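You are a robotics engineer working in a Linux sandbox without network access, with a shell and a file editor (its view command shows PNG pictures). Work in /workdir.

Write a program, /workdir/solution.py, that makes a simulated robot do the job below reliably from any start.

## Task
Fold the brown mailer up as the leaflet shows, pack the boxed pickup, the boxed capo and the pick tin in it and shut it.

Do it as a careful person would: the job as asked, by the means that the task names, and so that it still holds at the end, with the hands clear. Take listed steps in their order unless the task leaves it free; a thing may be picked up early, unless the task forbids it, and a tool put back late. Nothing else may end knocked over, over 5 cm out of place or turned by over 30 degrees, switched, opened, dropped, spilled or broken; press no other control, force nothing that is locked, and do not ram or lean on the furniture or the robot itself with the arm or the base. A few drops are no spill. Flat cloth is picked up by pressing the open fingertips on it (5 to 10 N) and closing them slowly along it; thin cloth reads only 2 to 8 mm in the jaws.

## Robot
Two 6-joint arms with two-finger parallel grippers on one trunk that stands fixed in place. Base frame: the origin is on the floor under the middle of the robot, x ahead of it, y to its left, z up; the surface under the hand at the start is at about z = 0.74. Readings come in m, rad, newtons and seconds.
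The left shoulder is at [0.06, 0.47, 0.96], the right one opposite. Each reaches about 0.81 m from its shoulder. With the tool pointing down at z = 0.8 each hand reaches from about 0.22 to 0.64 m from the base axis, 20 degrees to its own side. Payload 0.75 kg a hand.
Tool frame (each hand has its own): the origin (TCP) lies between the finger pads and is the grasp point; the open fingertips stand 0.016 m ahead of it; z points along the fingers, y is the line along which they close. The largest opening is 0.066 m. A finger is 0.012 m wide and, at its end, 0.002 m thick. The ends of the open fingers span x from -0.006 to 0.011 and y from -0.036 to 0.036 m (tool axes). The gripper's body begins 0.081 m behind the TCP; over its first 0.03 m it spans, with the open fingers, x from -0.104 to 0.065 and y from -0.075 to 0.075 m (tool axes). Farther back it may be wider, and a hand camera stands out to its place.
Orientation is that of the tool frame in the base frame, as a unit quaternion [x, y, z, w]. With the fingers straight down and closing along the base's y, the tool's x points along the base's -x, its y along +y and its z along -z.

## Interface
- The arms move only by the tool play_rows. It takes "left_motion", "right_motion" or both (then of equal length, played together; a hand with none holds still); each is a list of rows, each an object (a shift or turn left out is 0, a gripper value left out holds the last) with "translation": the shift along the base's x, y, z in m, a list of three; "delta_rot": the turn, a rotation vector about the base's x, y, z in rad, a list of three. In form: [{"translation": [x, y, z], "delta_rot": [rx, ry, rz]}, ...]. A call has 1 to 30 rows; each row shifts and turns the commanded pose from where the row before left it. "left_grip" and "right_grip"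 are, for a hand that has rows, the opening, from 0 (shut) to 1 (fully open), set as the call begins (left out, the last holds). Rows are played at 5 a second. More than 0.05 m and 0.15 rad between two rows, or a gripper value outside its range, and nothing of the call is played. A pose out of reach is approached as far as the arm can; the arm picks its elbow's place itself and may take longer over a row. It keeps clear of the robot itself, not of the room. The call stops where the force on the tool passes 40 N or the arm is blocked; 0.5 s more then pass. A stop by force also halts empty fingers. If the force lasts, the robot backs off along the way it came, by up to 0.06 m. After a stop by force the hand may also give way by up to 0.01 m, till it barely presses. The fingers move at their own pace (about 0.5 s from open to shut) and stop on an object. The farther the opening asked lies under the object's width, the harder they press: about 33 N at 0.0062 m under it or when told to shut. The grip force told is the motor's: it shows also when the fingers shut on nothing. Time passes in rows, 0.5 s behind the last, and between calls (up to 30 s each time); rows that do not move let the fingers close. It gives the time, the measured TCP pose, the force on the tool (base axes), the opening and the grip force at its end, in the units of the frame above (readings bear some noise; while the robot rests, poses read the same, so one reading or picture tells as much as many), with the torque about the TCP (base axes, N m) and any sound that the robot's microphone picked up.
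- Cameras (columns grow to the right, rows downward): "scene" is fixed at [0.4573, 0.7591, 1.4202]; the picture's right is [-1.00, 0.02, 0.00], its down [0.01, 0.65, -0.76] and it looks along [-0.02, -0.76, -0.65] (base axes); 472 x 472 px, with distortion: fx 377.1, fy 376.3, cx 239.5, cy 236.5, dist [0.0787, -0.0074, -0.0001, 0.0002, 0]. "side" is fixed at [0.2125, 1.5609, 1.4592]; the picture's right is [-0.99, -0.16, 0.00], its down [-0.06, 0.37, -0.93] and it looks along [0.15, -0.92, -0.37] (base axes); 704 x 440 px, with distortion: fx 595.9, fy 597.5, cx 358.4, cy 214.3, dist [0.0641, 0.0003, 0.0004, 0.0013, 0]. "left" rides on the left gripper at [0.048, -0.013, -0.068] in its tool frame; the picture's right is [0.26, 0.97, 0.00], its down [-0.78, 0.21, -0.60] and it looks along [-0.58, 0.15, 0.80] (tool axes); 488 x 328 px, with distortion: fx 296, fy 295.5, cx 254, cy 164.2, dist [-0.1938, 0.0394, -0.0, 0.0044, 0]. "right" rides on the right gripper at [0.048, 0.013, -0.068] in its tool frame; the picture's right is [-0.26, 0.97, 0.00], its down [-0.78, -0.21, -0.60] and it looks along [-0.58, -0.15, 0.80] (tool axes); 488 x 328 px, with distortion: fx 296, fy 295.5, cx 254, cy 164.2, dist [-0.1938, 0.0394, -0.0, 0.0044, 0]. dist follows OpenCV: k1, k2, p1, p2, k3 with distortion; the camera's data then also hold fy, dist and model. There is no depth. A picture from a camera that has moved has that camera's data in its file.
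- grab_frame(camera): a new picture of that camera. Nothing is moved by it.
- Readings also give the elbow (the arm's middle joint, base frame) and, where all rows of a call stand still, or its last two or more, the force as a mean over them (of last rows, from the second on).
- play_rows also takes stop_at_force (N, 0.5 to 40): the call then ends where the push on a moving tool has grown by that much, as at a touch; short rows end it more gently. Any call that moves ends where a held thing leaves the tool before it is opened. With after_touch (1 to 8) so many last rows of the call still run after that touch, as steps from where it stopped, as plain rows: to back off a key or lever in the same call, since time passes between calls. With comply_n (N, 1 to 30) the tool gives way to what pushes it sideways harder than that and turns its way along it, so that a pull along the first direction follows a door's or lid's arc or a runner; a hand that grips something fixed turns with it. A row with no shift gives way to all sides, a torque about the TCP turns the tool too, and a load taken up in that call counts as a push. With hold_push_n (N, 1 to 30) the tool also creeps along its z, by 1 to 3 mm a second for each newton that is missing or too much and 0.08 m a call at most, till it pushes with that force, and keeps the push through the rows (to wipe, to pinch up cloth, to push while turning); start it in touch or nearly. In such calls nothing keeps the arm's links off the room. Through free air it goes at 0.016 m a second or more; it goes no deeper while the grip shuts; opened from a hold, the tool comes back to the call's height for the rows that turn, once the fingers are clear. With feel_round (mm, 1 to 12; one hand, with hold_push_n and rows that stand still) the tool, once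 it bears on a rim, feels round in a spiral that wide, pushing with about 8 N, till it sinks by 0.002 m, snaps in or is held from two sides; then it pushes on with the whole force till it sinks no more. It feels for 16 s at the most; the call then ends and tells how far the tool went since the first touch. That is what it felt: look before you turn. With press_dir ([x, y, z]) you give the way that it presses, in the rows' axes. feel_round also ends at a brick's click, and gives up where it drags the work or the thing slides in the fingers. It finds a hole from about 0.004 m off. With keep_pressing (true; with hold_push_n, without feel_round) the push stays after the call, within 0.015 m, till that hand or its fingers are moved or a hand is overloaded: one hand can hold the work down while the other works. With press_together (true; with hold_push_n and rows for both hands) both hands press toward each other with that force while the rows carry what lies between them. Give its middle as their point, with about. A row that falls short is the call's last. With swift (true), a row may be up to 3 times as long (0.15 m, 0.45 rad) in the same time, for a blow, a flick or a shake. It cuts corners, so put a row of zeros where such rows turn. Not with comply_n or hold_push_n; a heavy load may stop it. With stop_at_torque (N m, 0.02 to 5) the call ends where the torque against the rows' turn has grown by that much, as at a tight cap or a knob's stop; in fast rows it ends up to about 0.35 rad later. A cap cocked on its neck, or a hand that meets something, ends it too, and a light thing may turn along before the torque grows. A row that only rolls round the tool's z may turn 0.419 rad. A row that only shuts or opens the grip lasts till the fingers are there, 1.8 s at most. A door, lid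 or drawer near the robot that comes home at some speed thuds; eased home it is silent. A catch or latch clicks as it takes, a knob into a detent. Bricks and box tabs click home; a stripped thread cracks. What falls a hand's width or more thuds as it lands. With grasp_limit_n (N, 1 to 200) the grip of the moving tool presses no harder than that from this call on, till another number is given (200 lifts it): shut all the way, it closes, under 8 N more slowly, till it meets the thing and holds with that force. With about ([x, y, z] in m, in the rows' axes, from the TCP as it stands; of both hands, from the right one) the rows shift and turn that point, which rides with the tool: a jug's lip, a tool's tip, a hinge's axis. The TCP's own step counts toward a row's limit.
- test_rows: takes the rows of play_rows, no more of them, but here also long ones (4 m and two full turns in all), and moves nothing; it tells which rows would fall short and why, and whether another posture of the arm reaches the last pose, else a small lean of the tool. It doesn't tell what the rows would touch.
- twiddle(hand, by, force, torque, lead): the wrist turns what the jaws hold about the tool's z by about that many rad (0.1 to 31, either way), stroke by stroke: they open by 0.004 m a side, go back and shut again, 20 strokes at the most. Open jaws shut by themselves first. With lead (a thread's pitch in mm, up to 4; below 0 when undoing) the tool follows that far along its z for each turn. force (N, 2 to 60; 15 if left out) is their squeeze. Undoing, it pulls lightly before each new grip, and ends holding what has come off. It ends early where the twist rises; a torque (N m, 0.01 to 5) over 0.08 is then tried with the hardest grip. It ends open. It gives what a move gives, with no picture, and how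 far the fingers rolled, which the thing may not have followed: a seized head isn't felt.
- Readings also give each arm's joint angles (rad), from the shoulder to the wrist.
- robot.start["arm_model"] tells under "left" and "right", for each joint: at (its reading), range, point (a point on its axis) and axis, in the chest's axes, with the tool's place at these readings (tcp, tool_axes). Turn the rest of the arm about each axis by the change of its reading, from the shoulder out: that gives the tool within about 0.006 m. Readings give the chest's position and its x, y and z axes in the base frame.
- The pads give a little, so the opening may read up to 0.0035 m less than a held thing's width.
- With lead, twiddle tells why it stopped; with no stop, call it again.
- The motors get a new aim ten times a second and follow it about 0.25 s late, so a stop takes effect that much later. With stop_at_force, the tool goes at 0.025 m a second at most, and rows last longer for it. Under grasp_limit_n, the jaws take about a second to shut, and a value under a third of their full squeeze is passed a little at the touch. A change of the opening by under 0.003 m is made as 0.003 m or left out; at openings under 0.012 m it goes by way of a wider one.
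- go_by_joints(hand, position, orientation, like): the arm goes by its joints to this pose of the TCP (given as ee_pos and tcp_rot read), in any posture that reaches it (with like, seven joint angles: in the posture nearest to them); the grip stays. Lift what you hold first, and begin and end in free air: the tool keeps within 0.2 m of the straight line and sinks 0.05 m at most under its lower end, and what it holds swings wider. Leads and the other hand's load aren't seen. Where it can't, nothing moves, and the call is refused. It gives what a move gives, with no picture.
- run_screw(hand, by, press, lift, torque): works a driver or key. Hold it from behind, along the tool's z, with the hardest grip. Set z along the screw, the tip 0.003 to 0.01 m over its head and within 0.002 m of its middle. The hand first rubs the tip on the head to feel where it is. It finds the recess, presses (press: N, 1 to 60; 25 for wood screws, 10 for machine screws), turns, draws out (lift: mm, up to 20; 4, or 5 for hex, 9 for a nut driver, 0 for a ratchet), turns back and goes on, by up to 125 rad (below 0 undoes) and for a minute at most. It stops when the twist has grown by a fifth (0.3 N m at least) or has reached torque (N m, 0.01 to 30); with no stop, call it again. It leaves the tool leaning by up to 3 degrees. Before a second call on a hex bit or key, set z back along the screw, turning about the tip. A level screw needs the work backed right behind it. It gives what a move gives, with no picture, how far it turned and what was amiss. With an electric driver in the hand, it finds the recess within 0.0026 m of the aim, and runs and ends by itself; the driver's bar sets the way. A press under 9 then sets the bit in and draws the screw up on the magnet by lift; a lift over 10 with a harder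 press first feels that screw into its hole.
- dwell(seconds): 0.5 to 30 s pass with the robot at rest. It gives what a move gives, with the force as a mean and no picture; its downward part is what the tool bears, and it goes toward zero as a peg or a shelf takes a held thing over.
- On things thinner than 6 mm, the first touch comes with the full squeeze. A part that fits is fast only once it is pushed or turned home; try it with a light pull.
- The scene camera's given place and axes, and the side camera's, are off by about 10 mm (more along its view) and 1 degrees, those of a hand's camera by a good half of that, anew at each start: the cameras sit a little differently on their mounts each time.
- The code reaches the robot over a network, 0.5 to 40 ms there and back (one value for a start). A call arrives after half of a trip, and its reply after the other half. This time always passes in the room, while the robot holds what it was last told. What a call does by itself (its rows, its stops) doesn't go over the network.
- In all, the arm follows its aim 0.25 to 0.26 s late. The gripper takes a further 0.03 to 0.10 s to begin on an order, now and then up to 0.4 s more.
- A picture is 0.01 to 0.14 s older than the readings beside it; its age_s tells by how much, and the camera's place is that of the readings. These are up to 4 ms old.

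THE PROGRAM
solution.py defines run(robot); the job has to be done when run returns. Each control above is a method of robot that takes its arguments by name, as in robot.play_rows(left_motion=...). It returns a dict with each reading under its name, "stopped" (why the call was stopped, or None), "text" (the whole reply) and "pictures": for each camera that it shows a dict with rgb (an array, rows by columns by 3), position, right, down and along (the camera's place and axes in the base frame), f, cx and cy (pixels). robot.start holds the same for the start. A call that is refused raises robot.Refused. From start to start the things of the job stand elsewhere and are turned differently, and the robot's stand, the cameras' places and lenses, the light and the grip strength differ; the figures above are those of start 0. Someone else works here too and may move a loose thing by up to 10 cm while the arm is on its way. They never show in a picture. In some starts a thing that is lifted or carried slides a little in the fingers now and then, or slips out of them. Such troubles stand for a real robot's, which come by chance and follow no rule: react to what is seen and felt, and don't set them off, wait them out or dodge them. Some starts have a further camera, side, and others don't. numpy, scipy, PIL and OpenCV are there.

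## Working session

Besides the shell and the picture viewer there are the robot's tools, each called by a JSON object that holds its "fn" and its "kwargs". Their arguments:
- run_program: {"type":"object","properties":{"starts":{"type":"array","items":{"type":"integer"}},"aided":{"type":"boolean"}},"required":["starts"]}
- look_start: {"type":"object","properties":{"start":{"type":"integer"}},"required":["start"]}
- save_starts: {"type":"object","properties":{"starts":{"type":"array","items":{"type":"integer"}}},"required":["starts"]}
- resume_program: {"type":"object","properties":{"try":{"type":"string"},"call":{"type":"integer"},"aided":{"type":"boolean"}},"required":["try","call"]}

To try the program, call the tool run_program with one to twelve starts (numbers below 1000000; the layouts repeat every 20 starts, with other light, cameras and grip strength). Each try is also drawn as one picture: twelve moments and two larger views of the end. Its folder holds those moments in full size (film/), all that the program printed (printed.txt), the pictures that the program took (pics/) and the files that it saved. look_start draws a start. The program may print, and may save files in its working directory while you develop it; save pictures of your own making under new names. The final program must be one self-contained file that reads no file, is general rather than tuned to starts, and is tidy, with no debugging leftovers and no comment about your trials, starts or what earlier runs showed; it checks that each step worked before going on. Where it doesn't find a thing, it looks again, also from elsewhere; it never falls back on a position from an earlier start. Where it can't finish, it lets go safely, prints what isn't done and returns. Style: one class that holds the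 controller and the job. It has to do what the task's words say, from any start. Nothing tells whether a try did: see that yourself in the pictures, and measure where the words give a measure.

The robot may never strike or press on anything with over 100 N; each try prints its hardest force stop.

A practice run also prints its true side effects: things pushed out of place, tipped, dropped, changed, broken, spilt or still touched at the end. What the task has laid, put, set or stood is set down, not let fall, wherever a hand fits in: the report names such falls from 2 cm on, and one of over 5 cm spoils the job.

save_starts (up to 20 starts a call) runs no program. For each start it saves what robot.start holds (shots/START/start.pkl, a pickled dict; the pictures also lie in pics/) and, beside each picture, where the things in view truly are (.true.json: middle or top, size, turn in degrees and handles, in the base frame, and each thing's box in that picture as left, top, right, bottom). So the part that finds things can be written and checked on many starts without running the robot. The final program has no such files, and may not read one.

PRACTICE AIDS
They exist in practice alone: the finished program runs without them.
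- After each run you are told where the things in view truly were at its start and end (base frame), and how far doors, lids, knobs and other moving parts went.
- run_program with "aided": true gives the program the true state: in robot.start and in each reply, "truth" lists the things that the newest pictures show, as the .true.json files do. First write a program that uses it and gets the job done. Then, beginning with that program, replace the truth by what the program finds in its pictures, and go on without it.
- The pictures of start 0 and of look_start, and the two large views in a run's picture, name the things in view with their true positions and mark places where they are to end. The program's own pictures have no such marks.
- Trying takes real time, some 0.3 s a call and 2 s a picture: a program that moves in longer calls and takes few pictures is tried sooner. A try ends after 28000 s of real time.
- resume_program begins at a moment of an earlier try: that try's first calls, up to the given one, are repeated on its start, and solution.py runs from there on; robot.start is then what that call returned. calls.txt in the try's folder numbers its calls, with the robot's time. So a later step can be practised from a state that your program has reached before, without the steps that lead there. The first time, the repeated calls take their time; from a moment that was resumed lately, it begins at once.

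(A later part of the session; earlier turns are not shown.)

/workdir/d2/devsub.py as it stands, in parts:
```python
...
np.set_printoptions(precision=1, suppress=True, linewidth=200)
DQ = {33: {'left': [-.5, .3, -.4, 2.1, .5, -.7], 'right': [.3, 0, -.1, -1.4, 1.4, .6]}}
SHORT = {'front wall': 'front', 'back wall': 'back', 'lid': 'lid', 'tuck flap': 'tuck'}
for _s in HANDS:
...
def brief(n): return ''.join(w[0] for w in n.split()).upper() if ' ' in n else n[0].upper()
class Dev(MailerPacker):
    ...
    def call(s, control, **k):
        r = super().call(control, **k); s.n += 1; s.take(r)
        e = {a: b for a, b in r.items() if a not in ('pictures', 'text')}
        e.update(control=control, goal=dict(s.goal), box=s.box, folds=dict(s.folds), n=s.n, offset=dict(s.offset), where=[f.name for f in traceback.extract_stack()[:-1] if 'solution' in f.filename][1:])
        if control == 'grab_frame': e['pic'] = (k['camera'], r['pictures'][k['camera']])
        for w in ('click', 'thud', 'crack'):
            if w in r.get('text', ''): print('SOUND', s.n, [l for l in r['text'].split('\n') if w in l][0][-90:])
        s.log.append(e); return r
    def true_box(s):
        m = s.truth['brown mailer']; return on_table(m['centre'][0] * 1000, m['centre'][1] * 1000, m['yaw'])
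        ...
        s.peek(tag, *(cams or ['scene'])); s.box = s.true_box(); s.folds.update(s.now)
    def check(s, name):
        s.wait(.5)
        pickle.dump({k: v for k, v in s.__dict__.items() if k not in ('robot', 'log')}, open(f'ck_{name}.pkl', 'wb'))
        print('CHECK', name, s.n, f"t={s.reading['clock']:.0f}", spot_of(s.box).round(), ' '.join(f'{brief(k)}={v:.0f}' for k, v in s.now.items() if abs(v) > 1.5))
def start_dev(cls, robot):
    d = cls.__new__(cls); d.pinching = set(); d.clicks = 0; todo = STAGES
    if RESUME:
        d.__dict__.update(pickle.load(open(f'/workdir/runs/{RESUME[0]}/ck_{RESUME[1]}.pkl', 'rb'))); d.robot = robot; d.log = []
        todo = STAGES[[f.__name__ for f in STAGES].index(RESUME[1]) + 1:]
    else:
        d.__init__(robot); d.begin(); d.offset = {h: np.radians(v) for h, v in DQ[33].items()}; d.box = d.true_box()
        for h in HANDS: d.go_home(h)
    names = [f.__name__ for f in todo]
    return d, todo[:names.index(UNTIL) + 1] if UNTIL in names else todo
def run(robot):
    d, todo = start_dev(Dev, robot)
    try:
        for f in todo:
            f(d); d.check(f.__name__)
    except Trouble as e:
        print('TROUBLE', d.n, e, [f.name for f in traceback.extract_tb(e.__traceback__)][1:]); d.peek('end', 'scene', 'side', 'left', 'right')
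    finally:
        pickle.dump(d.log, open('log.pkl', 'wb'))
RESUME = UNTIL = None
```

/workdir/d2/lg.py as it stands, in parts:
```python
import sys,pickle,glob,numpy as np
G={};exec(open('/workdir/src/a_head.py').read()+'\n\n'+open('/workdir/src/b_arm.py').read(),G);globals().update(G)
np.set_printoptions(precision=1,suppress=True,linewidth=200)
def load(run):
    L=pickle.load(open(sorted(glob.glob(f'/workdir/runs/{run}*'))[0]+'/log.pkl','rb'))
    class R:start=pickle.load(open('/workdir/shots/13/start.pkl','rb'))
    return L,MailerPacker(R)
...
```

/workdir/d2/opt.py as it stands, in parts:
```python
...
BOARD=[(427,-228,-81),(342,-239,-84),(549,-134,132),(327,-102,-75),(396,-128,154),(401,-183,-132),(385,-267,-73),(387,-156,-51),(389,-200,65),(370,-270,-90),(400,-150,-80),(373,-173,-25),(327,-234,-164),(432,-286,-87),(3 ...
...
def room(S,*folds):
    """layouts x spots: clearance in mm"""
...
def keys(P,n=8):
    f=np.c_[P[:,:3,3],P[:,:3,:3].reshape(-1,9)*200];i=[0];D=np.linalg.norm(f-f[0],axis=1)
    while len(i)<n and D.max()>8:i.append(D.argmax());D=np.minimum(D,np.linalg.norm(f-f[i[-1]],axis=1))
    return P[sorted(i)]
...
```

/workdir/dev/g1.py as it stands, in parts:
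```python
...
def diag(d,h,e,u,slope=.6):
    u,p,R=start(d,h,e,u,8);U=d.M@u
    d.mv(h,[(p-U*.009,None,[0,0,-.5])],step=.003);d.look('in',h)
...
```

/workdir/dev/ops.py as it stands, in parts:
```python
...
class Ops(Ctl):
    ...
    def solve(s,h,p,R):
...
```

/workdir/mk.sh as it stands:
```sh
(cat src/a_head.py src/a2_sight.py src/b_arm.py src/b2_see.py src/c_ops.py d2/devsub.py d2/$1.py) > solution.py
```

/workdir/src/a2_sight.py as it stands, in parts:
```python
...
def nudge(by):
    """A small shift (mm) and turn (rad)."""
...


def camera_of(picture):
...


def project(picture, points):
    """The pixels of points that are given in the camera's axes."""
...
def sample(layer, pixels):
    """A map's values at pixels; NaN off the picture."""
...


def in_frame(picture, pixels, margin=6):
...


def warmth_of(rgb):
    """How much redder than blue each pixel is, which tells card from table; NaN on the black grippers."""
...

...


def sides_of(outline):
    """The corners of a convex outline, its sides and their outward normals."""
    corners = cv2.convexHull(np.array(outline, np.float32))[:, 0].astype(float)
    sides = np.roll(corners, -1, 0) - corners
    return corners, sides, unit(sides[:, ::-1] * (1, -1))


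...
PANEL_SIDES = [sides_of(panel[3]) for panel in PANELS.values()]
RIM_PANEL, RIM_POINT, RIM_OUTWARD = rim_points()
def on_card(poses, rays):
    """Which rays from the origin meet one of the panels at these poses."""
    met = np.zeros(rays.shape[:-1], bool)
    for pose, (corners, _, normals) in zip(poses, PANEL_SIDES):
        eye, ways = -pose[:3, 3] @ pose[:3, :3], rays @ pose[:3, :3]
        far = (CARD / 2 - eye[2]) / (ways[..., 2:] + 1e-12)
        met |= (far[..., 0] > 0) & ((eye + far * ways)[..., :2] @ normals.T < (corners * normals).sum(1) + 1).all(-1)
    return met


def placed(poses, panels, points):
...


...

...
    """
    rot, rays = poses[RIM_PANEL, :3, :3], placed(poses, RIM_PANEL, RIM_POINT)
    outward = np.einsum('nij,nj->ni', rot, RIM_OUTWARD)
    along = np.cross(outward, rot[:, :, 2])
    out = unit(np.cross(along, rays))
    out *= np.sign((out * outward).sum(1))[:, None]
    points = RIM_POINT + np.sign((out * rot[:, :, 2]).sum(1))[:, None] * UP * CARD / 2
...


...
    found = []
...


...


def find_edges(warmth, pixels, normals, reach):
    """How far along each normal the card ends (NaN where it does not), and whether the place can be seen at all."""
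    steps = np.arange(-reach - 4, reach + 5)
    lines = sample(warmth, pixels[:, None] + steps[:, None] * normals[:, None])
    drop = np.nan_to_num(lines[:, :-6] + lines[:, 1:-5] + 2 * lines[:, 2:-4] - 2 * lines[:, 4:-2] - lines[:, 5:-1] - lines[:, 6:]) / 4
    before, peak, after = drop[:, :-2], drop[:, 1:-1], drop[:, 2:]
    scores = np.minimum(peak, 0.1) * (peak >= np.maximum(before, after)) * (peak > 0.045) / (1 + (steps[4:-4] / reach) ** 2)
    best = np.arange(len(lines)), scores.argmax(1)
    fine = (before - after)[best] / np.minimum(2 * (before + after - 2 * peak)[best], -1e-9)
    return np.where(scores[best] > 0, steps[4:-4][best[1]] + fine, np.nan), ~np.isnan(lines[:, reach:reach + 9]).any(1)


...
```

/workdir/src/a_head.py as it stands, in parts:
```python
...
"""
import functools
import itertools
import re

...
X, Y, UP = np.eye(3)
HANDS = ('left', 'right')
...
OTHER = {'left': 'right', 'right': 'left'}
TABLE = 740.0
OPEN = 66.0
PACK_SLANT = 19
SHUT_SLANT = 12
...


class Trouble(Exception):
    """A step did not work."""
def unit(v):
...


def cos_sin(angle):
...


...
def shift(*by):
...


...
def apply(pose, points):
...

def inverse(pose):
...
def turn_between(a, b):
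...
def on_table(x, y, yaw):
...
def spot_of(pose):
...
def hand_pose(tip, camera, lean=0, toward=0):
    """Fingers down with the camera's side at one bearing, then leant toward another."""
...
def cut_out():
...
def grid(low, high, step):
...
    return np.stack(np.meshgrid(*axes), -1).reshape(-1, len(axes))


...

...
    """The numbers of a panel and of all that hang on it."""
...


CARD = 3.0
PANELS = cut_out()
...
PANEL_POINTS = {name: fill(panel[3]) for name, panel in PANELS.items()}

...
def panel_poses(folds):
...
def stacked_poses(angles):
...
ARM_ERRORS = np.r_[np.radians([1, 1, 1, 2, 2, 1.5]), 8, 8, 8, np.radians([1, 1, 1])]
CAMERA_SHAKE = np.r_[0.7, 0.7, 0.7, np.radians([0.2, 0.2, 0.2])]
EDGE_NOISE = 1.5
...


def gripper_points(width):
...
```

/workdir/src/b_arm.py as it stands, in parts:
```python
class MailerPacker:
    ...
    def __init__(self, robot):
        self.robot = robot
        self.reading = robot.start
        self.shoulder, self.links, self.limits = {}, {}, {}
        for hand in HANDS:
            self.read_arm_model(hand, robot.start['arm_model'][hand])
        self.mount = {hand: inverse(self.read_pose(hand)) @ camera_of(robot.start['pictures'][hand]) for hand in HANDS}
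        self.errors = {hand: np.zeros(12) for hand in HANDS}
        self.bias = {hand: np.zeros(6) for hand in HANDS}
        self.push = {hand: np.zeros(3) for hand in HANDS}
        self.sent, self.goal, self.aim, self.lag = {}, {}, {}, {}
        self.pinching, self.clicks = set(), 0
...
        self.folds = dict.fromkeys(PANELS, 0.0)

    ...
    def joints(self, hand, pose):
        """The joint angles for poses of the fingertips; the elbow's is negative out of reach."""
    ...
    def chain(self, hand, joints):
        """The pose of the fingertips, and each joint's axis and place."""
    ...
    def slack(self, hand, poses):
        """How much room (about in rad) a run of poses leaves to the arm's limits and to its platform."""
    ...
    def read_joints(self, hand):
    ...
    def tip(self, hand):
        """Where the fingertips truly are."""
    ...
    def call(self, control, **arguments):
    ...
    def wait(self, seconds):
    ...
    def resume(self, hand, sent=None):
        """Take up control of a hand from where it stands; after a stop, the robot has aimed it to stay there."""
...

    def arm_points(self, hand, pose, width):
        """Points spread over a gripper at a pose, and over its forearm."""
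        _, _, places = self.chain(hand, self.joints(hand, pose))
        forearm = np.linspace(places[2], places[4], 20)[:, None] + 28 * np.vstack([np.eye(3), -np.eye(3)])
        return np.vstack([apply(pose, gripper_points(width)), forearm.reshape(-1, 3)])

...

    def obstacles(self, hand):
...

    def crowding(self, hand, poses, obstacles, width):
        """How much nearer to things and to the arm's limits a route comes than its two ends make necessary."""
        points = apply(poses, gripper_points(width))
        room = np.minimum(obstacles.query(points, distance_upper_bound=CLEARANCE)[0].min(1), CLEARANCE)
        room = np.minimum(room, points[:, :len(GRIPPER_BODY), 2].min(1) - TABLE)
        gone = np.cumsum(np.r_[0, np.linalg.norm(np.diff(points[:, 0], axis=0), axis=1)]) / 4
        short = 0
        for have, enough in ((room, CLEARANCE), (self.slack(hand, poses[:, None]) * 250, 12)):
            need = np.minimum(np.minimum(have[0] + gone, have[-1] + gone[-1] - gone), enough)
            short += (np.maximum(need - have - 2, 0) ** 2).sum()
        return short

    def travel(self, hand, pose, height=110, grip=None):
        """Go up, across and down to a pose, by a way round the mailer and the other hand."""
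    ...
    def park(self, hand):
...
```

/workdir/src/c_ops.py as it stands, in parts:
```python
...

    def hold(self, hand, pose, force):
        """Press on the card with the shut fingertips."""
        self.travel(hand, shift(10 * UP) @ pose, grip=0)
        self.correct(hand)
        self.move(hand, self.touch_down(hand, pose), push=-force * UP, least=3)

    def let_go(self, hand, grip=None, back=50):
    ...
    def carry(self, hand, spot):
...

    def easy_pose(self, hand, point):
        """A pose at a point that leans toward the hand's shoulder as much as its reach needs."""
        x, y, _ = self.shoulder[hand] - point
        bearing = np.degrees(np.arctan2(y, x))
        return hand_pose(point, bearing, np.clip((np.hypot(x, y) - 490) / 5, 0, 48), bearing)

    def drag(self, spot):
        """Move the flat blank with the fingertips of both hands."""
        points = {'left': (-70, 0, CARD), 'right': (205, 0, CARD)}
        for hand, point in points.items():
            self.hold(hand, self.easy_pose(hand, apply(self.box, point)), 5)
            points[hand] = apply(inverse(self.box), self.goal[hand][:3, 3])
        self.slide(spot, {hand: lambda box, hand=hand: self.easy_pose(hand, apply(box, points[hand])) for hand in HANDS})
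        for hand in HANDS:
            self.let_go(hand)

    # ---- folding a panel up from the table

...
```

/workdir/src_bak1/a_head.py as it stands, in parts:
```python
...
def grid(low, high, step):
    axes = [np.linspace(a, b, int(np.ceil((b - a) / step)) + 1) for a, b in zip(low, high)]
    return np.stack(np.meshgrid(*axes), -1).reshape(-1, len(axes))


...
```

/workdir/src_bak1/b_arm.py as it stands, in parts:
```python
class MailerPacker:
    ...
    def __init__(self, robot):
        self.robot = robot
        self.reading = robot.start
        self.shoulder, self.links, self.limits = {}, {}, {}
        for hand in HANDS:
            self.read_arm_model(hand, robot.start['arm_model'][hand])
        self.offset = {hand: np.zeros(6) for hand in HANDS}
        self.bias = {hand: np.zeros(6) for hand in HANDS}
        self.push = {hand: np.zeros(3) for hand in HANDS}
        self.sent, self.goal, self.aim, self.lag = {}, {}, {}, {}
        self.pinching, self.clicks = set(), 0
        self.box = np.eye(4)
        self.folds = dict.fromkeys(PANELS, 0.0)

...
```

View /workdir/tmp/a.png

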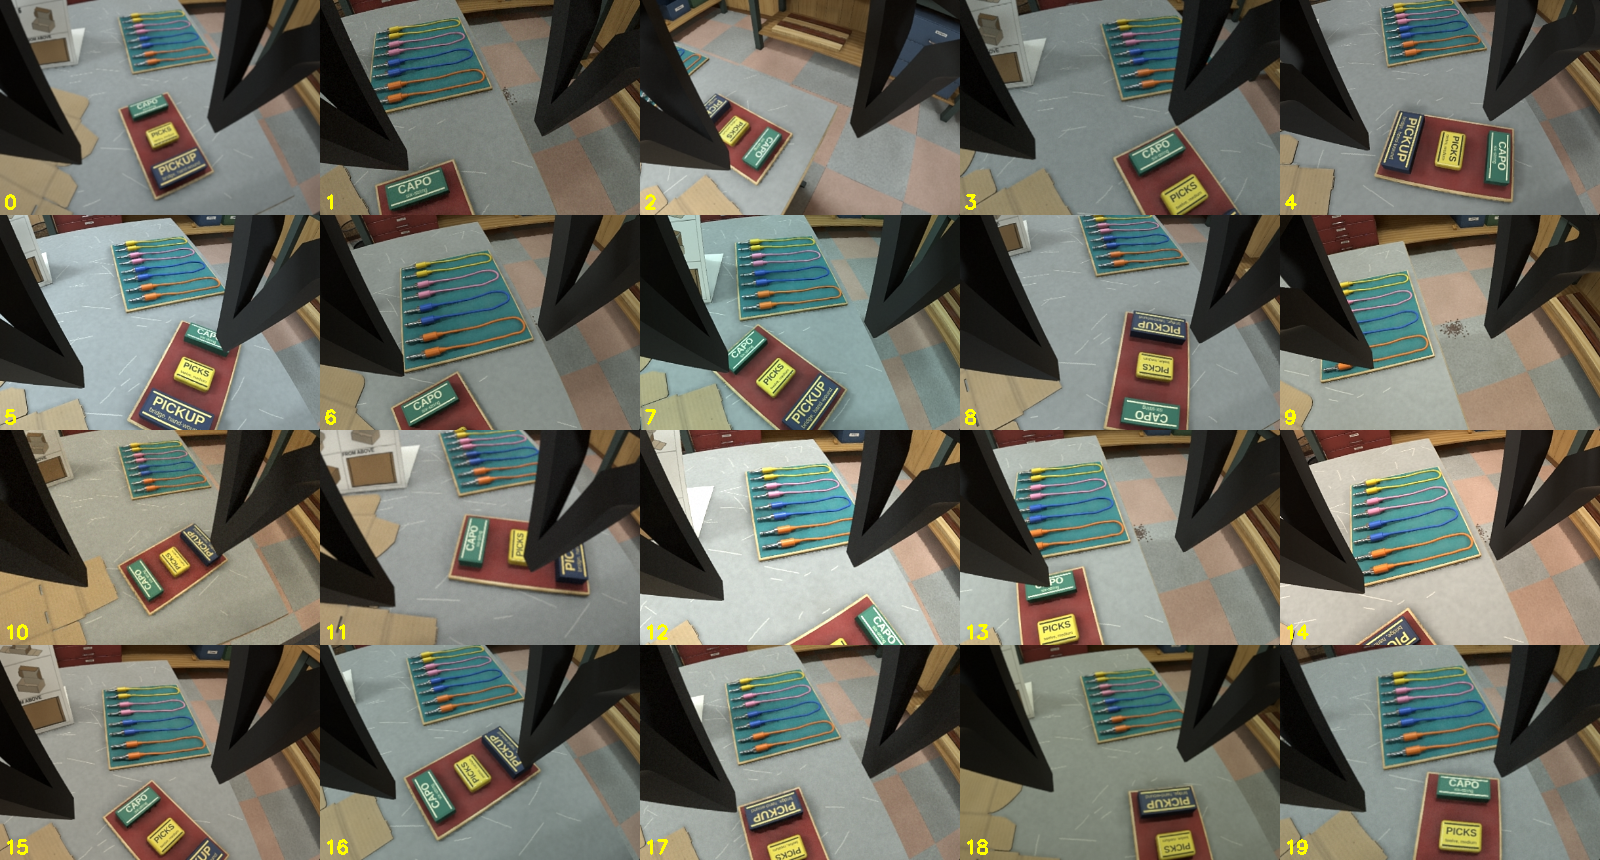

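```bash
cd /workdir && python3 - <<'E'
import re
s=open('src/a2_sight.py').read()
old=s[s.index('def skyline('):s.index('def find_edges(')]
new='''def skyline(poses):
    """The points at which panels at these poses stand out against what is behind them, seen from the origin.

    Gives each one's panel, its place on that panel, and the directions along the edge and away from it.
    """
    rot, rays = poses[RIM_PANEL, :3, :3], placed(poses, RIM_PANEL, RIM_POINT)
    outward = np.einsum('nij,nj->ni', rot, RIM_OUTWARD)
    along = np.cross(outward, rot[:, :, 2])
    out = unit(np.cross(along, rays))
    out *= np.sign((out * outward).sum(1))[:, None]
    points = RIM_POINT + np.sign((out * rot[:, :, 2]).sum(1))[:, None] * UP * CARD / 2
    rays = unit(placed(poses, RIM_PANEL, points))
    keep = (abs((along * rays).sum(1)) < 0.97) & ~on_card(poses, rays + np.multiply.outer((0.007, 0.02), out)).any(0)
    return RIM_PANEL[keep], points[keep], along[keep], out[keep]


def finger_edges():
    """The same for the open fingers as their camera sees them; they count as one more panel."""
    found = []
    for side in (-1, 1):
        for start, way, length, out in (((-3.5, 32.8, 0), (-0.349, 0.095, -1), 34, (-1, -1, 0)),
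                                        ((6.25, 34.95, 0), (0.209, 0.419, -1), 34, (1, 0, 1)),
                                        ((-3.5, 32.8, 0), (1, 0, 0), 9.5, (0, -1, 1))):
            found += [np.array([np.add(start, np.multiply(way, step)), way, out]) * (1, side, 1)
                      for step in np.arange(1.5, length - 1, 0.7)]
    return np.full(len(found), len(PANELS)), *np.swapaxes(found, 0, 1)


def unhidden(rays, blockers):
    depth = blockers @ unit(rays).T
    return ~(((blockers ** 2).sum(1)[:, None] - depth ** 2 < 100) & (depth > 30) & (depth < np.linalg.norm(rays, axis=1))).any(0)


'''
s=s.replace(old,new)
s=s.replace("""    for pose, (corners, _, normals) in zip(poses, PANEL_SIDES):""","""    for pose, (corners, _, normals) in zip(poses, PANEL_SIDES):""")
s=s.replace('''def sides_of(outline):''','''def brightness_of(rgb):
    grey = cv2.GaussianBlur(rgb.astype(np.float32), (0, 0), 0.8).sum(-1)
    return np.minimum(grey / np.percentile(grey, 75), 1)


def sides_of(outline):''')
open('src/a2_sight.py','w').write(s)
E
cat > src/b2_see.py <<'E'

    # ---- fitting the mailer's shape to pictures

    def view_from(self, hand, pose, picture):
        """A picture of a hand's camera, with all that is needed to fit the mailer to it."""
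        other = OTHER[hand]
        return dict(picture, hand=hand, joints=self.joints(hand, pose), key=object(),
                    arm=self.arm_points(other, self.tip(other), self.width(other)))

    def snap(self, hand):
        self.wait(0.5)
        picture = self.call('grab_frame', camera=hand)['pictures'][hand]
        view = self.view_from(hand, camera_of(picture) @ inverse(self.mount[hand]), picture)
        view['warmth'] = warmth_of(view['rgb'])
        self.blind[hand] = np.minimum(self.blind[hand], np.isnan(view['warmth']))
        return view

    def camera(self, view, errors, shake=np.zeros(6)):
        """Where a camera truly was, given its arm's errors: six of the joints and six of the mount."""
        hand = view['hand']
        return self.chain(hand, view['joints'] + errors[:6])[0] @ self.mount[hand] @ nudge(errors[6:] + shake)

    def belief(self):
        """All that is taken to be known, in the form that the fits work on."""
        return {'spot': spot_of(self.box), **{hand: self.errors[hand].copy() for hand in HANDS},
                **{panel: np.array([float(angle)]) for panel, angle in self.folds.items()}}

    def believe(self, state):
        self.box = on_table(*state['spot'])
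        self.folds = {panel: state[panel][0] for panel in PANELS}

    def seen_panels(self, view, state):
        """The poses of all panels, and last of the fingertips, in a camera's axes."""
        hand = view['hand']
        camera = self.camera(view, state[hand], state.get(view['key'], np.zeros(6)))
        panels = inverse(camera) @ on_table(*state['spot']) @ stacked_poses(tuple(state[panel][0] for panel in PANELS))
        return np.vstack([panels, inverse(self.mount[hand] @ nudge(state[hand][6:]))[None]])

    def outline(self, view, state):
        """The edge points that a view should show: panel, place on it, pixel and outward direction in the picture."""
        poses = self.seen_panels(view, state)
        if 'arm' in view:
            panels, points, along, out = skyline(poses)
        else:
            panels, points, along, out = finger_edges()
            along, out = along @ poses[-1, :3, :3].T, out @ poses[-1, :3, :3].T
        rays = placed(poses, panels, points)
        pixels = project(view, rays)
        normals = unit((project(view, rays + along) - pixels)[:, ::-1] * (1, -1) + 1e-9)
        normals *= np.sign((normals * (project(view, rays + out) - pixels)).sum(1))[:, None]
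        keep = np.flatnonzero(in_frame(view, pixels) & (rays[:, 2] > 30))
        if 'arm' in view:
            keep = keep[unhidden(rays[keep], apply(inverse(self.camera(view, state[view['hand']])), view['arm']))]
        return panels[keep], points[keep], pixels[keep], normals[keep]

    def slopes(self, view, state, spreads, panels, points, pixels, normals):
        """How far each edge point moves outward in the picture when an unknown changes by its spread."""
        columns = []
        for name, spread in spreads.items():
            for change in np.diag(spread) / 100:
                moved = pixels
                if name in (view['hand'], view['key'], 'spot', *PANELS):
                    changed = {**state, name: state.get(name, 0) + change}
                    moved = project(view, placed(self.seen_panels(view, changed), panels, points))
                columns.append(((moved - pixels) * normals).sum(1) * 100)
        return np.array(columns).T

    def fit(self, views, state, spreads, reaches=(24, 14, 8, 5, 4), shake=1):
        """Change the unknowns, each within about its spread, until the edges match the pictures."""
        spreads = {**spreads, **{view['key']: shake * CAMERA_SHAKE for view in views}}
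        state = {**{view['key']: np.zeros(6) for view in views}, **state}
        usual = {name: state[name] * (name in ('spot', *PANELS)) for name in spreads}
        scale, ends = np.concatenate(list(spreads.values())), np.cumsum([len(spread) for spread in spreads.values()])
        change = np.concatenate([state[name] - usual[name] for name in spreads]) / scale
        for reach in reaches:
            slopes, gaps = [], []
            for view in views:
                outline = self.outline(view, state)
                gap, _ = find_edges(view['warmth'], *outline[2:], reach)
                slopes.append(self.slopes(view, state, spreads, *(part[~np.isnan(gap)] for part in outline)))
                gaps.append(gap[~np.isnan(gap)])
            slopes, gaps, step = np.vstack(slopes), np.concatenate(gaps), np.zeros(len(scale))
            for width in np.geomspace(reach, max(reach / 5, 0.8), 6):
                weights = 1 / (1 + ((gaps - slopes @ step) / width) ** 2) ** 2 / (EDGE_NOISE ** 2 + width ** 2)
                knowledge = slopes.T @ (slopes * weights[:, None]) + np.eye(len(scale))
                step = np.linalg.solve(knowledge, slopes.T @ (weights * gaps) - change)
            change += step
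            state.update({name: usual[name] + part for name, part in zip(spreads, np.split(change * scale, ends))})
        doubt = np.sqrt(np.diag(np.linalg.inv(knowledge))) * scale
        return state, dict(zip(spreads, np.split(doubt, ends)))

    def agreement(self, views, state, panel=None, within=2.5):
        """For each edge point that can be seen, of the mailer or of one panel, whether the picture has an edge there."""
        agreed = []
        for view in views:
            panels, _, pixels, normals = self.outline(view, state)
            gap, seen = find_edges(view['warmth'], pixels, normals, int(within) + 1)
            agreed += list((abs(gap) < within)[seen & (np.isin(panels, BRANCHES[panel]) if panel else True)])
        return np.array(agreed, float)

    def search(self, view, state):
        """The three spots near the believed one at which the mailer's skyline would best part card from table."""
        poses = self.seen_panels(view, state)
        panels, points, _, out = (part[::3] for part in skyline(poses))
        pairs = apply(inverse(poses[0]), np.vstack([placed(poses, panels, points) + far * out for far in (-11, 11)]))
        spots = state['spot'] + grid(-SEARCH_SPAN, SEARCH_SPAN, np.array([12, 12, 3.5]))
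        eye, scores = inverse(self.camera(view, state[view['hand']])), []
        for some in np.array_split(spots, 60):
            inside, outside = np.split(sample(view['warmth'], project(view, apply(eye @ on_table(*some.T), pairs))), 2, axis=1)
            scores.append(np.nansum(np.clip(inside - outside, -0.07, 0.07) - 0.015, axis=1))
        scores = np.concatenate(scores)
        for _ in range(3):
            best = spots[scores.argmax()]
            scores[(abs(spots - best) < (30, 30, 10)).all(1)] = -np.inf
            yield best

    def scan(self, views, state, panel):
        """The state with the angle for one fold that suits the pictures best."""
        states = [{**state, panel: np.array([angle])} for angle in np.arange(-20.0, 150, 4)]
        return max(states, key=lambda state: (self.agreement(views, state, within=4) - 0.5).sum())

    def recognise(self, views, spreads, unsure=(), shake=1):
        """The state that explains some views, and its doubts; None if there is none."""
        belief = self.belief()
        for spot in itertools.chain([belief['spot']], self.search(views[-1], belief)):
            state, doubt = self.fit(views, {**belief, 'spot': spot}, spreads, shake=shake)
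            for panel in unsure:
                if not mostly(self.agreement(views, state, panel), 6):
                    state, doubt = self.fit(views, self.scan(views, state, panel), spreads, (8, 5, 4))
            if all(mostly(self.agreement([view], state), 30) for view in views):
                return state, doubt
        return None

    # ---- looking

    def would_tell(self, view, state, spreads):
        """What a view would tell about some unknowns, in units of their spreads, and from how many edge points."""
        outline = panels, points, pixels, _ = self.outline(view, state)
        camera = self.camera(view, state[view['hand']])
        rays = placed(self.seen_panels(view, state), panels, points) @ camera[:3, :3].T
        behind = camera[:2, 3] + rays[:, :2] * (camera[2, 3] - TABLE) / np.maximum(-rays[:, 2:], 1)
        good = (sample(self.blind[view['hand']], pixels) < 0.5) & ((behind > BARE_TABLE[0]) & (behind < BARE_TABLE[1])).all(1)
        slopes = self.slopes(view, state, {**spreads, view['key']: 2 * CAMERA_SHAKE}, *(part[good] for part in outline))
        told = slopes.T @ slopes / (2 * EDGE_NOISE) ** 2
        return told[:-6, :-6] - told[:-6, -6:] @ np.linalg.solve(told[-6:, -6:] + np.eye(6), told[-6:, :-6]), good.sum()

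    def vantages(self, hand, targets, distances, steepest=48):
        """Free poses, drawn by chance, from which a hand's camera looks down at one of some points."""
        obstacles = self.obstacles(hand)
        for _ in range(3000):
            bearing, toward = self.random.uniform(0, 360, 2)
            pose = hand_pose((0, 0, 0), bearing, self.random.uniform(0, 55), toward)
            camera = pose @ self.mount[hand]
            if -camera[2, 2] < cos_sin(steepest)[1]:
                continue
            pose[:3, 3] = self.random.choice(targets) - apply(camera, (0, 0, self.random.uniform(*distances)))
            points = apply(pose, gripper_points(OPEN))
            if (points[:, 2].min() > TABLE + 70 and (points[:, :2] @ FREE_SPACE[:, :2].T < FREE_SPACE[:, 2]).all()
                    and self.slack(hand, pose[None]) > 0.1
                    and obstacles.query(self.arm_points(hand, pose, OPEN), distance_upper_bound=45)[0].min() > 40):
                yield pose

    def view(self, hand, spreads, wanted, views, far=False):
        """Take the picture that adds most to what some views tell about the wanted unknowns."""
        state = self.belief()
        known = sum((self.would_tell(view, state, spreads)[0] for view in views), np.eye(sum(map(len, spreads.values()))))
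        weights = np.concatenate([np.full(len(spread), (name in wanted) / len(spread)) for name, spread in spreads.items()])
        card = self.card_points()

        def worth(pose):
            view = self.view_from(hand, pose, self.robot.start['pictures'][hand])
            view['joints'] -= self.errors[hand][:6]
            told, count = self.would_tell(view, state, spreads)
            doubts = np.diag(np.linalg.inv(known + told))
            way = abs(view['joints'] - self.read_joints(hand)) @ (1, 1, 1, 0.4, 0.4, 0.3)
            return (1.5 if far else 0.7) * np.log(1 + min(count, 300 if far else 130)) - weights @ np.log(doubts) - way / 5

        poses = list(itertools.islice(self.vantages(hand, (card + card.mean(0)) / 2, (340, 470) if far else (210, 380)), 40))
        if not poses:
            raise Trouble(f'the {hand} hand has no room to look from')
        self.travel(hand, max(poses, key=worth), grip=OPEN)
        return self.snap(hand)

    def look(self, hand, *unsure):
        """Find where the mailer lies and how its panels stand; some of them may stand at any angle."""
        views, lost = [], False
        for _ in range(6):
            spreads = {'spot': np.array([8, 8, 3.0])}
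            spreads.update({panel: np.array([12.0 if panel in unsure else 5.0]) for panel in self.raised_panels(unsure)})
            view = self.view(hand, spreads, ('spot', *unsure), views, lost)
            for some in ([views + [view]] if views else []) + [[view]]:
                found = self.recognise(some, spreads, unsure)
                self.noted(some, found, unsure)  #DEV
                lost = not found
                if found:
                    views, (state, doubt) = some, found
                    self.believe(state)
                    if (doubt['spot'] < (2.2, 2.2, 1)).all() and all(
                            doubt[panel] < 4 and mostly(self.agreement(views, state, panel), 5) for panel in unsure):
                        return
                    break
        if not views:
            raise Trouble('the mailer is not to be seen')

    def raised_panels(self, unsure):
        """The panels that are folded or may be, and those that hang on them."""
        numbers = {number for panel, angle in self.folds.items() if abs(angle) > 4 or panel in unsure for number in BRANCHES[panel]}
        return [panel for number, panel in enumerate(PANELS) if number in numbers]

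    def calibrate(self, hands):
        """Learn the errors of the arms and their cameras from many views of the flat blank."""
        spreads = {'spot': np.array([20, 20, 6.0]), **dict.fromkeys(hands, ARM_ERRORS)}
        for _ in range(3):
            views, fingers = [], []
            for hand in hands:
                own = []
                for _ in range(12):
                    view = self.view(hand, spreads, [hand], views + own, far=not own)
                    found = self.recognise([view], {'spot': spreads['spot']}, shake=12)
                    self.noted([view], found)  #DEV
                    if found:
                        view['floor'] = self.seen_panels(view, found[0])[0]
                        own.append(view)
                        self.believe(found[0])
                    if len(own) == 7:
                        break
                else:
                    raise Trouble('the blank is not to be seen')
                views += own
                fingers.append(dict(own[0], key=object(), warmth=-0.2 * np.median([brightness_of(view['rgb']) for view in own], 0)))
                del fingers[-1]['arm']
                if hand != hands[-1]:
                    self.park(hand)
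            if self.reconcile(views, fingers, spreads):
                return
        raise Trouble('the views of the blank do not agree')

    def reconcile(self, views, fingers, spreads):
        """Fit the arms' errors to views that each have been fitted alone; tells whether all of them then agree."""
        state = self.belief()
        for view in views:
            off = inverse(self.camera(view, state[view['hand']] * (np.arange(12) < 6))) @ self.box @ inverse(view['floor'])
            state[view['key']] = np.r_[off[:3, 3], turn_between(np.eye(4), off)] - state[view['hand']][6:]
        state, _ = self.fit(views, state, spreads, (6, 8, 5))
        state, doubt = self.fit(views + fingers, state, spreads, (12, 8, 5, 3))
        shakes = [np.linalg.norm(state[view['key']] / CAMERA_SHAKE) for view in views]
        self.calibrated(views, fingers, state, doubt, shakes)  #DEV
        if max(shakes) > 9 or not all(mostly(self.agreement([view], state), 20) for view in views):
            return False
        self.believe(state)
        for hand in HANDS:
            self.errors[hand] = state[hand]
            self.resume(hand, self.sent[hand])
        return True
E
python3 - <<'E'
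s=open('/workdir/src/a_head.py').read()
s=s.replace("import functools\n","import functools\nimport itertools\n")
s=s.replace("""    axes = [np.linspace(a, b, int(np.ceil((b - a) / step)) + 1) for a, b in zip(low, high)]""","""    axes = [np.linspace(a, b, int(np.ceil((b - a) / c)) + 1) for a, b, c in np.broadcast(low, high, step)]""")
s=s.replace("""CARD = 3.0
PANELS = cut_out()
""","""def branch(name):
    \"\"\"The numbers of a panel and of all that hang on it.\"\"\"
    return [list(PANELS).index(name)] + [number for child in PANELS if PANELS[child][0] == name for number in branch(child)]


CARD = 3.0
PANELS = cut_out()
BRANCHES = {name: branch(name) for name in PANELS}
""")
s=s.replace("EDGE_NOISE = 1.5\n","""EDGE_NOISE = 1.5
SEARCH_SPAN = np.array([132, 168, 49])
BARE_TABLE = (170, -110), (640, 540)
FREE_SPACE = np.array([(1, 0, 530), (1, 0.7, 770)])
""")
open('/workdir/src/a_head.py','w').write(s)
s=open('/workdir/src/a2_sight.py').read()
s+='''

def mostly(agreed, least):
    return len(agreed) >= least and agreed.mean() > 0.7
'''
open('/workdir/src/a2_sight.py','w').write(s)
s=open('/workdir/src/b_arm.py').read()
old=s[s.index('    def obstacles('):s.index('    def crowding(')]
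new='''    def arm_points(self, hand, pose, width):
        """Points spread over a gripper at a pose, and over its forearm."""
        _, _, places = self.chain(hand, self.joints(hand, pose))
        forearm = np.linspace(places[2], places[4], 20)[:, None] + 28 * np.vstack([np.eye(3), -np.eye(3)])
        return np.vstack([apply(pose, gripper_points(width)), forearm.reshape(-1, 3)])

    def card_points(self):
        poses = panel_poses(self.folds)
        return np.vstack([apply(self.box @ poses[name], points) for name, points in PANEL_POINTS.items()])

    def obstacles(self, hand):
        """The standing panels of the mailer, and the other arm."""
        card, other = self.card_points(), OTHER[hand]
        return cKDTree(np.vstack([card[card[:, 2] > TABLE + 12], self.arm_points(other, self.goal[other], self.width(other))]))

'''
s=s.replace(old,new)
s=s.replace("""        self.box = np.eye(4)
""","""        self.blind = {hand: np.isnan(warmth_of(robot.start['pictures'][hand]['rgb'])).astype(float) for hand in HANDS}
        self.random = np.random.default_rng(0)
        self.box = on_table(*FLAT_SPOT)
""")
open('/workdir/src/b_arm.py','w').write(s)
s=open('/workdir/src/a_head.py').read()
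s=s.replace("SHUT_SLANT = 12\n","SHUT_SLANT = 12\nFLAT_SPOT = 295, 190, -95\n")
open('/workdir/src/a_head.py','w').write(s)
E
python3 - <<'E'
import pickle,json,glob
s=pickle.load(open('/workdir/shots/3/start.pkl','rb'))
print(s.keys());print({k:(v if k!='rgb' else v.shape) for k,v in s['pictures']['left'].items()})
for n in range(20):
    s=pickle.load(open(f'/workdir/shots/{n}/start.pkl','rb'))
    print(n,s['pictures']['left']['rgb'].shape,round(s['pictures']['left']['f']),s['left_gripper_width'],s['right_gripper_width'],[round(x*1000) for x in s['left_ee_pos']+s['right_ee_pos']],end=' | ')
E
```

```text
dict_keys(['stopped', 'text', 'clock', 'left_ee_pos', 'left_tcp_rot', 'left_contact_force', 'left_wrist_torque', 'left_gripper_width', 'left_gripper_force', 'left_joint angles', 'left_elbow', 'right_ee_pos', 'right_tcp_rot', 'right_contact_force', 'right_wrist_torque', 'right_gripper_width', 'right_gripper_force', 'right_joint angles', 'right_elbow', 'chest position', 'chest axes', 'pictures', 'arm_model'])
{'position': array([0.3234, 0.2739, 1.0623]), 'right': array([-0.2533,  0.9673,  0.0119]), 'down': array([0.7822, 0.1975, 0.5909]), 'along': array([ 0.5693,  0.1589, -0.8067]), 'f': 296.0, 'cx': 254.0, 'cy': 164.2, 'fy': 295.5, 'dist': array([-0.1938,  0.0394, -0.    ,  0.0044,  0.    ]), 'model': 'radial', 'age_s': 0.117, 'rgb': (328, 488, 3)}
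0 (328, 488, 3) 296 0.066 0.066 [343, 80, 1039, 308, -173, 1056] | 1 (328, 488, 3) 296 0.0661 0.0661 [347, 61, 968, 384, -307, 970] | 2 (328, 488, 3) 296 0.0661 0.0661 [266, 112, 1070, 361, -209, 1039] | 3 (328, 488, 3) 296 0.0661 0.0661 [370, 288, 995, 352, -19, 985] | 4 (328, 488, 3) 296 0.066 0.066 [356, 268, 977, 340, -92, 974] | 5 (328, 488, 3) 296 0.066 0.066 [365, 203, 970, 337, -102, 993] | 6 (328, 488, 3) 296 0.066 0.066 [346, 67, 1012, 426, -320, 1004] | 7 (328, 488, 3) 296 0.066 0.066 [382, 167, 981, 317, -155, 1024] | 8 (328, 488, 3) 296 0.066 0.066 [323, 141, 1007, 336, -106, 994] | 9 (328, 488, 3) 296 0.066 0.066 [352, -6, 986, 406, -407, 1048] | 10 (328, 488, 3) 296 0.066 0.066 [375, 183, 998, 282, -64, 1063] | 11 (328, 488, 3) 296 0.066 0.066 [262, 124, 1075, 280, -68, 946] | 12 (328, 488, 3) 296 0.066 0.066 [335, 112, 1050, 380, -170, 990] | 13 (328, 488, 3) 296 0.0659 0.0659 [287, 31, 1060, 418, -358, 1014] | 14 (328, 488, 3) 296 0.066 0.066 [284, 47, 1039, 423, -334, 1003] | 15 (328, 488, 3) 296 0.066 0.066 [371, 190, 984, 329, -127, 1056] | 16 (328, 488, 3) 296 0.0659 0.0659 [356, 220, 1072, 332, -117, 987] | 17 (328, 488, 3) 296 0.066 0.066 [333, 116, 1044, 387, -268, 1046] | 18 (328, 488, 3) 296 0.066 0.066 [402, 312, 1016, 350, -41, 1018] | 19 (328, 488, 3) 296 0.066 0.066 [272, 97, 1074, 384, -162, 982] | 
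```

```bash
cd /workdir && python3 - <<'E'
s=open('src/c_ops.py').read()
old=s[s.index('    def easy_pose('):s.index('    # ---- folding a panel up')]
new='''    def drag(self, spot):
        """Move the mailer with the open fingertips of the left hand on its floor."""
        x, y, _ = self.shoulder['left'] - self.box[:3, 3]
        bearing = np.degrees(np.arctan2(y, x)) - spot_of(self.box)[2]
        grips = [hand_pose((0, 0, CARD), bearing + turn, lean, bearing + turn) for lean in (0, 10, 20) for turn in (0, -30, 30, -60, 60, 180)]
        grip = max(grips, key=lambda grip: min(self.slack('left', np.array([self.box, on_table(*spot)]) @ grip), 0.1))
        self.hold('left', self.box @ grip, 10, OPEN)
        self.carry('left', spot)
        self.let_go('left')

'''
s=s.replace(old,new)
s=s.replace('''    def hold(self, hand, pose, force):
        """Press on the card with the shut fingertips."""
        self.travel(hand, shift(10 * UP) @ pose, grip=0)''','''    def hold(self, hand, pose, force, grip=0):
        """Press on the card with the fingertips."""
        self.travel(hand, shift(10 * UP) @ pose, grip=grip)''')
open('src/c_ops.py','w').write(s)
s=open('d2/devsub.py').read()
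s=s.replace("offset=dict(s.offset)","errors=dict(s.errors)")
s=s.replace("d.offset = {h: np.radians(v) for h, v in DQ[33].items()}; d.box = d.true_box()","pass")
s=s.replace("    def check(s, name):",'''    def true_spot(s): return spot_of(s.true_box()) if 'brown mailer' in s.truth else np.zeros(3)
    def noted(s, views, found, unsure=()):
        v = views[-1]; st = found[0] if found else s.belief()
        s.log[-1].setdefault('noted', []).append(dict(belief=s.belief(), state={k: x for k, x in st.items() if isinstance(k, str)}, shake=st.get(v['key']), ok=bool(found), n=len(views), unsure=unsure, arm=v['arm'].astype(np.float32), now=dict(s.now), true=s.true_spot()))
        if not found: print(s.n, 'LOST', v['hand'], len(views), s.true_spot() - st['spot']); return
        a = s.agreement([v], st); d = found[1]
        print(f"{s.n} look {v['hand'][0]}{len(views)} {len(a)}:{a.mean():.2f} e{st['spot'] - s.true_spot()} d{d['spot'].max():.1f}", ' '.join(f"{brief(p)}={st[p][0]:.0f}({s.now.get(p, 0):.0f})~{d[p][0]:.0f}" for p in PANELS if p in d and (p in unsure or abs(st[p][0] - s.now.get(p, 0)) > 6)))
    def calibrated(s, views, fingers, state, doubt, shakes):
        k = np.r_[[57.3] * 6, 1, 1, 1, [57.3] * 3]
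        print('CAL', state['spot'] - s.true_spot(), 'shakes', np.round(shakes).astype(int), 'agree', min(s.agreement([v], state).mean() for v in views).round(2), [f'{len(a)}:{a.mean():.2f}' for v in fingers for a in [s.agreement([v], state)]])
        for v in fingers: print('   ', v['hand'], state[v['hand']] * k)
    def check(s, name):''')
s=s.replace("DQ = {33: {'left': [-.5, .3, -.4, 2.1, .5, -.7], 'right': [.3, 0, -.1, -1.4, 1.4, .6]}}\n","")
s=s.replace("        pickle.dump(d.log, open('log.pkl', 'wb'))","        pickle.dump(dict(log=d.log, mount=d.mount, start=robot.start), open('log.pkl', 'wb'))")
open('d2/devsub.py','w').write(s)
E
cat > d2/j3.py <<'E'
def cal1(d):d.calibrate(('left',))
def drag(d):
    d.drag(np.array(FLAT_SPOT));d.look('left')
def cal2(d):d.calibrate(HANDS)
def goods(d):
    for y in (-260,-150):
        d.travel('right',hand_pose((400,y,1010),180,25,0),grip=OPEN);d.snap('right')
STAGES=[cal1,drag,cal2,goods];RESUME=None
E
cat > tmp/f0.py <<'E'
import sys;sys.path.insert(0,'/workdir/d2')
from opt import *
for n in range(20):
    T=[t for f in glob.glob(f'/workdir/shots/{n}/pics/*.true.json') for t in json.load(open(f))['things'] if t['name']=='brown mailer'][0]
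    a=np.array([T['centre'][0]*1000,T['centre'][1]*1000,T['yaw']]);b=np.array(FLAT_SPOT)
    S=a+np.linspace(0,1,9)[:,None]*(b-a)
    print(n,a.round(),np.round(BOARD[n]),room(S,{})[n].round())
E
sh mk.sh j3; python3 tmp/f0.py
```

```text
0 [ 358.  155. -122.] [ 427. -228.  -81.] [ 62.  72.  77.  82.  89.  98. 106. 109. 109.]
1 [333.  91. -62.] [ 342. -239.  -84.] [14. 24. 26. 30. 35. 42. 46. 46. 48.]
2 [291. 113. -57.] [ 549. -134.  132.] [38. 35. 28. 22. 19. 18. 18. 21. 25.]
3 [265. 304. -64.] [ 327. -102.  -75.] [ 90.  76.  64.  51.  33.  17.   1. -13. -26.]
4 [ 401.  320. -100.] [ 396. -128.  154.] [48. 54. 35. 15. 14. 17. 19. 22. 23.]
5 [307. 240. -77.] [ 401. -183. -132.] [32. 34. 37. 40. 32. 18. 19. 21. 25.]
6 [ 294.   84. -115.] [ 385. -267.  -73.] [35. 50. 49. 46. 44. 42. 41. 40. 40.]
7 [291. 181. -77.] [ 387. -156.  -51.] [5. 3. 2. 1. 0. 0. 1. 2. 3.]
8 [367. 207. -71.] [ 389. -200.   65.] [78. 65. 54. 43. 32. 47. 38. 36. 36.]
9 [ 283.   55. -123.] [ 370 -270  -90] [11. 34. 47. 47. 40. 32. 26. 21. 18.]
10 [364. 234. -77.] [ 400 -150  -80] [42. 53. 63. 57. 52. 47. 43. 38. 35.]
11 [ 321.  233. -106.] [ 373. -173.  -25.] [10. 14. 17. 20. 21. 21. 22. 23. 22.]
12 [276. 172. -61.] [ 327. -234. -164.] [41. 43. 38. 30. 23. 18. 15. 13. 13.]
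13 [318.  37. -68.] [ 432. -286.  -87.] [11. 29. 48. 62. 65. 62. 59. 58. 58.]
14 [ 293.  119. -103.] [ 345. -277.  113.] [48. 48. 48. 49. 49. 50. 51. 52. 53.]
15 [264. 215. -62.] [ 362. -189.  -60.] [57. 53. 50. 50. 50. 45. 38. 34. 31.]
16 [352. 249. -74.] [ 431. -162.   14.] [34. 42. 47. 40. 33. 27. 22. 17. 12.]
17 [344. 147. -72.] [ 379. -253.   92.] [31. 35. 40. 46. 53. 60. 69. 78. 85.]
18 [ 353.  311. -102.] [ 328. -129.   80.] [37. 45. 53. 62. 59. 42. 26. 12. -3.]
19 [287. 144. -56.] [ 382. -201. -110.] [35. 28. 22. 17. 14. 26. 20. 15. 14.]
```

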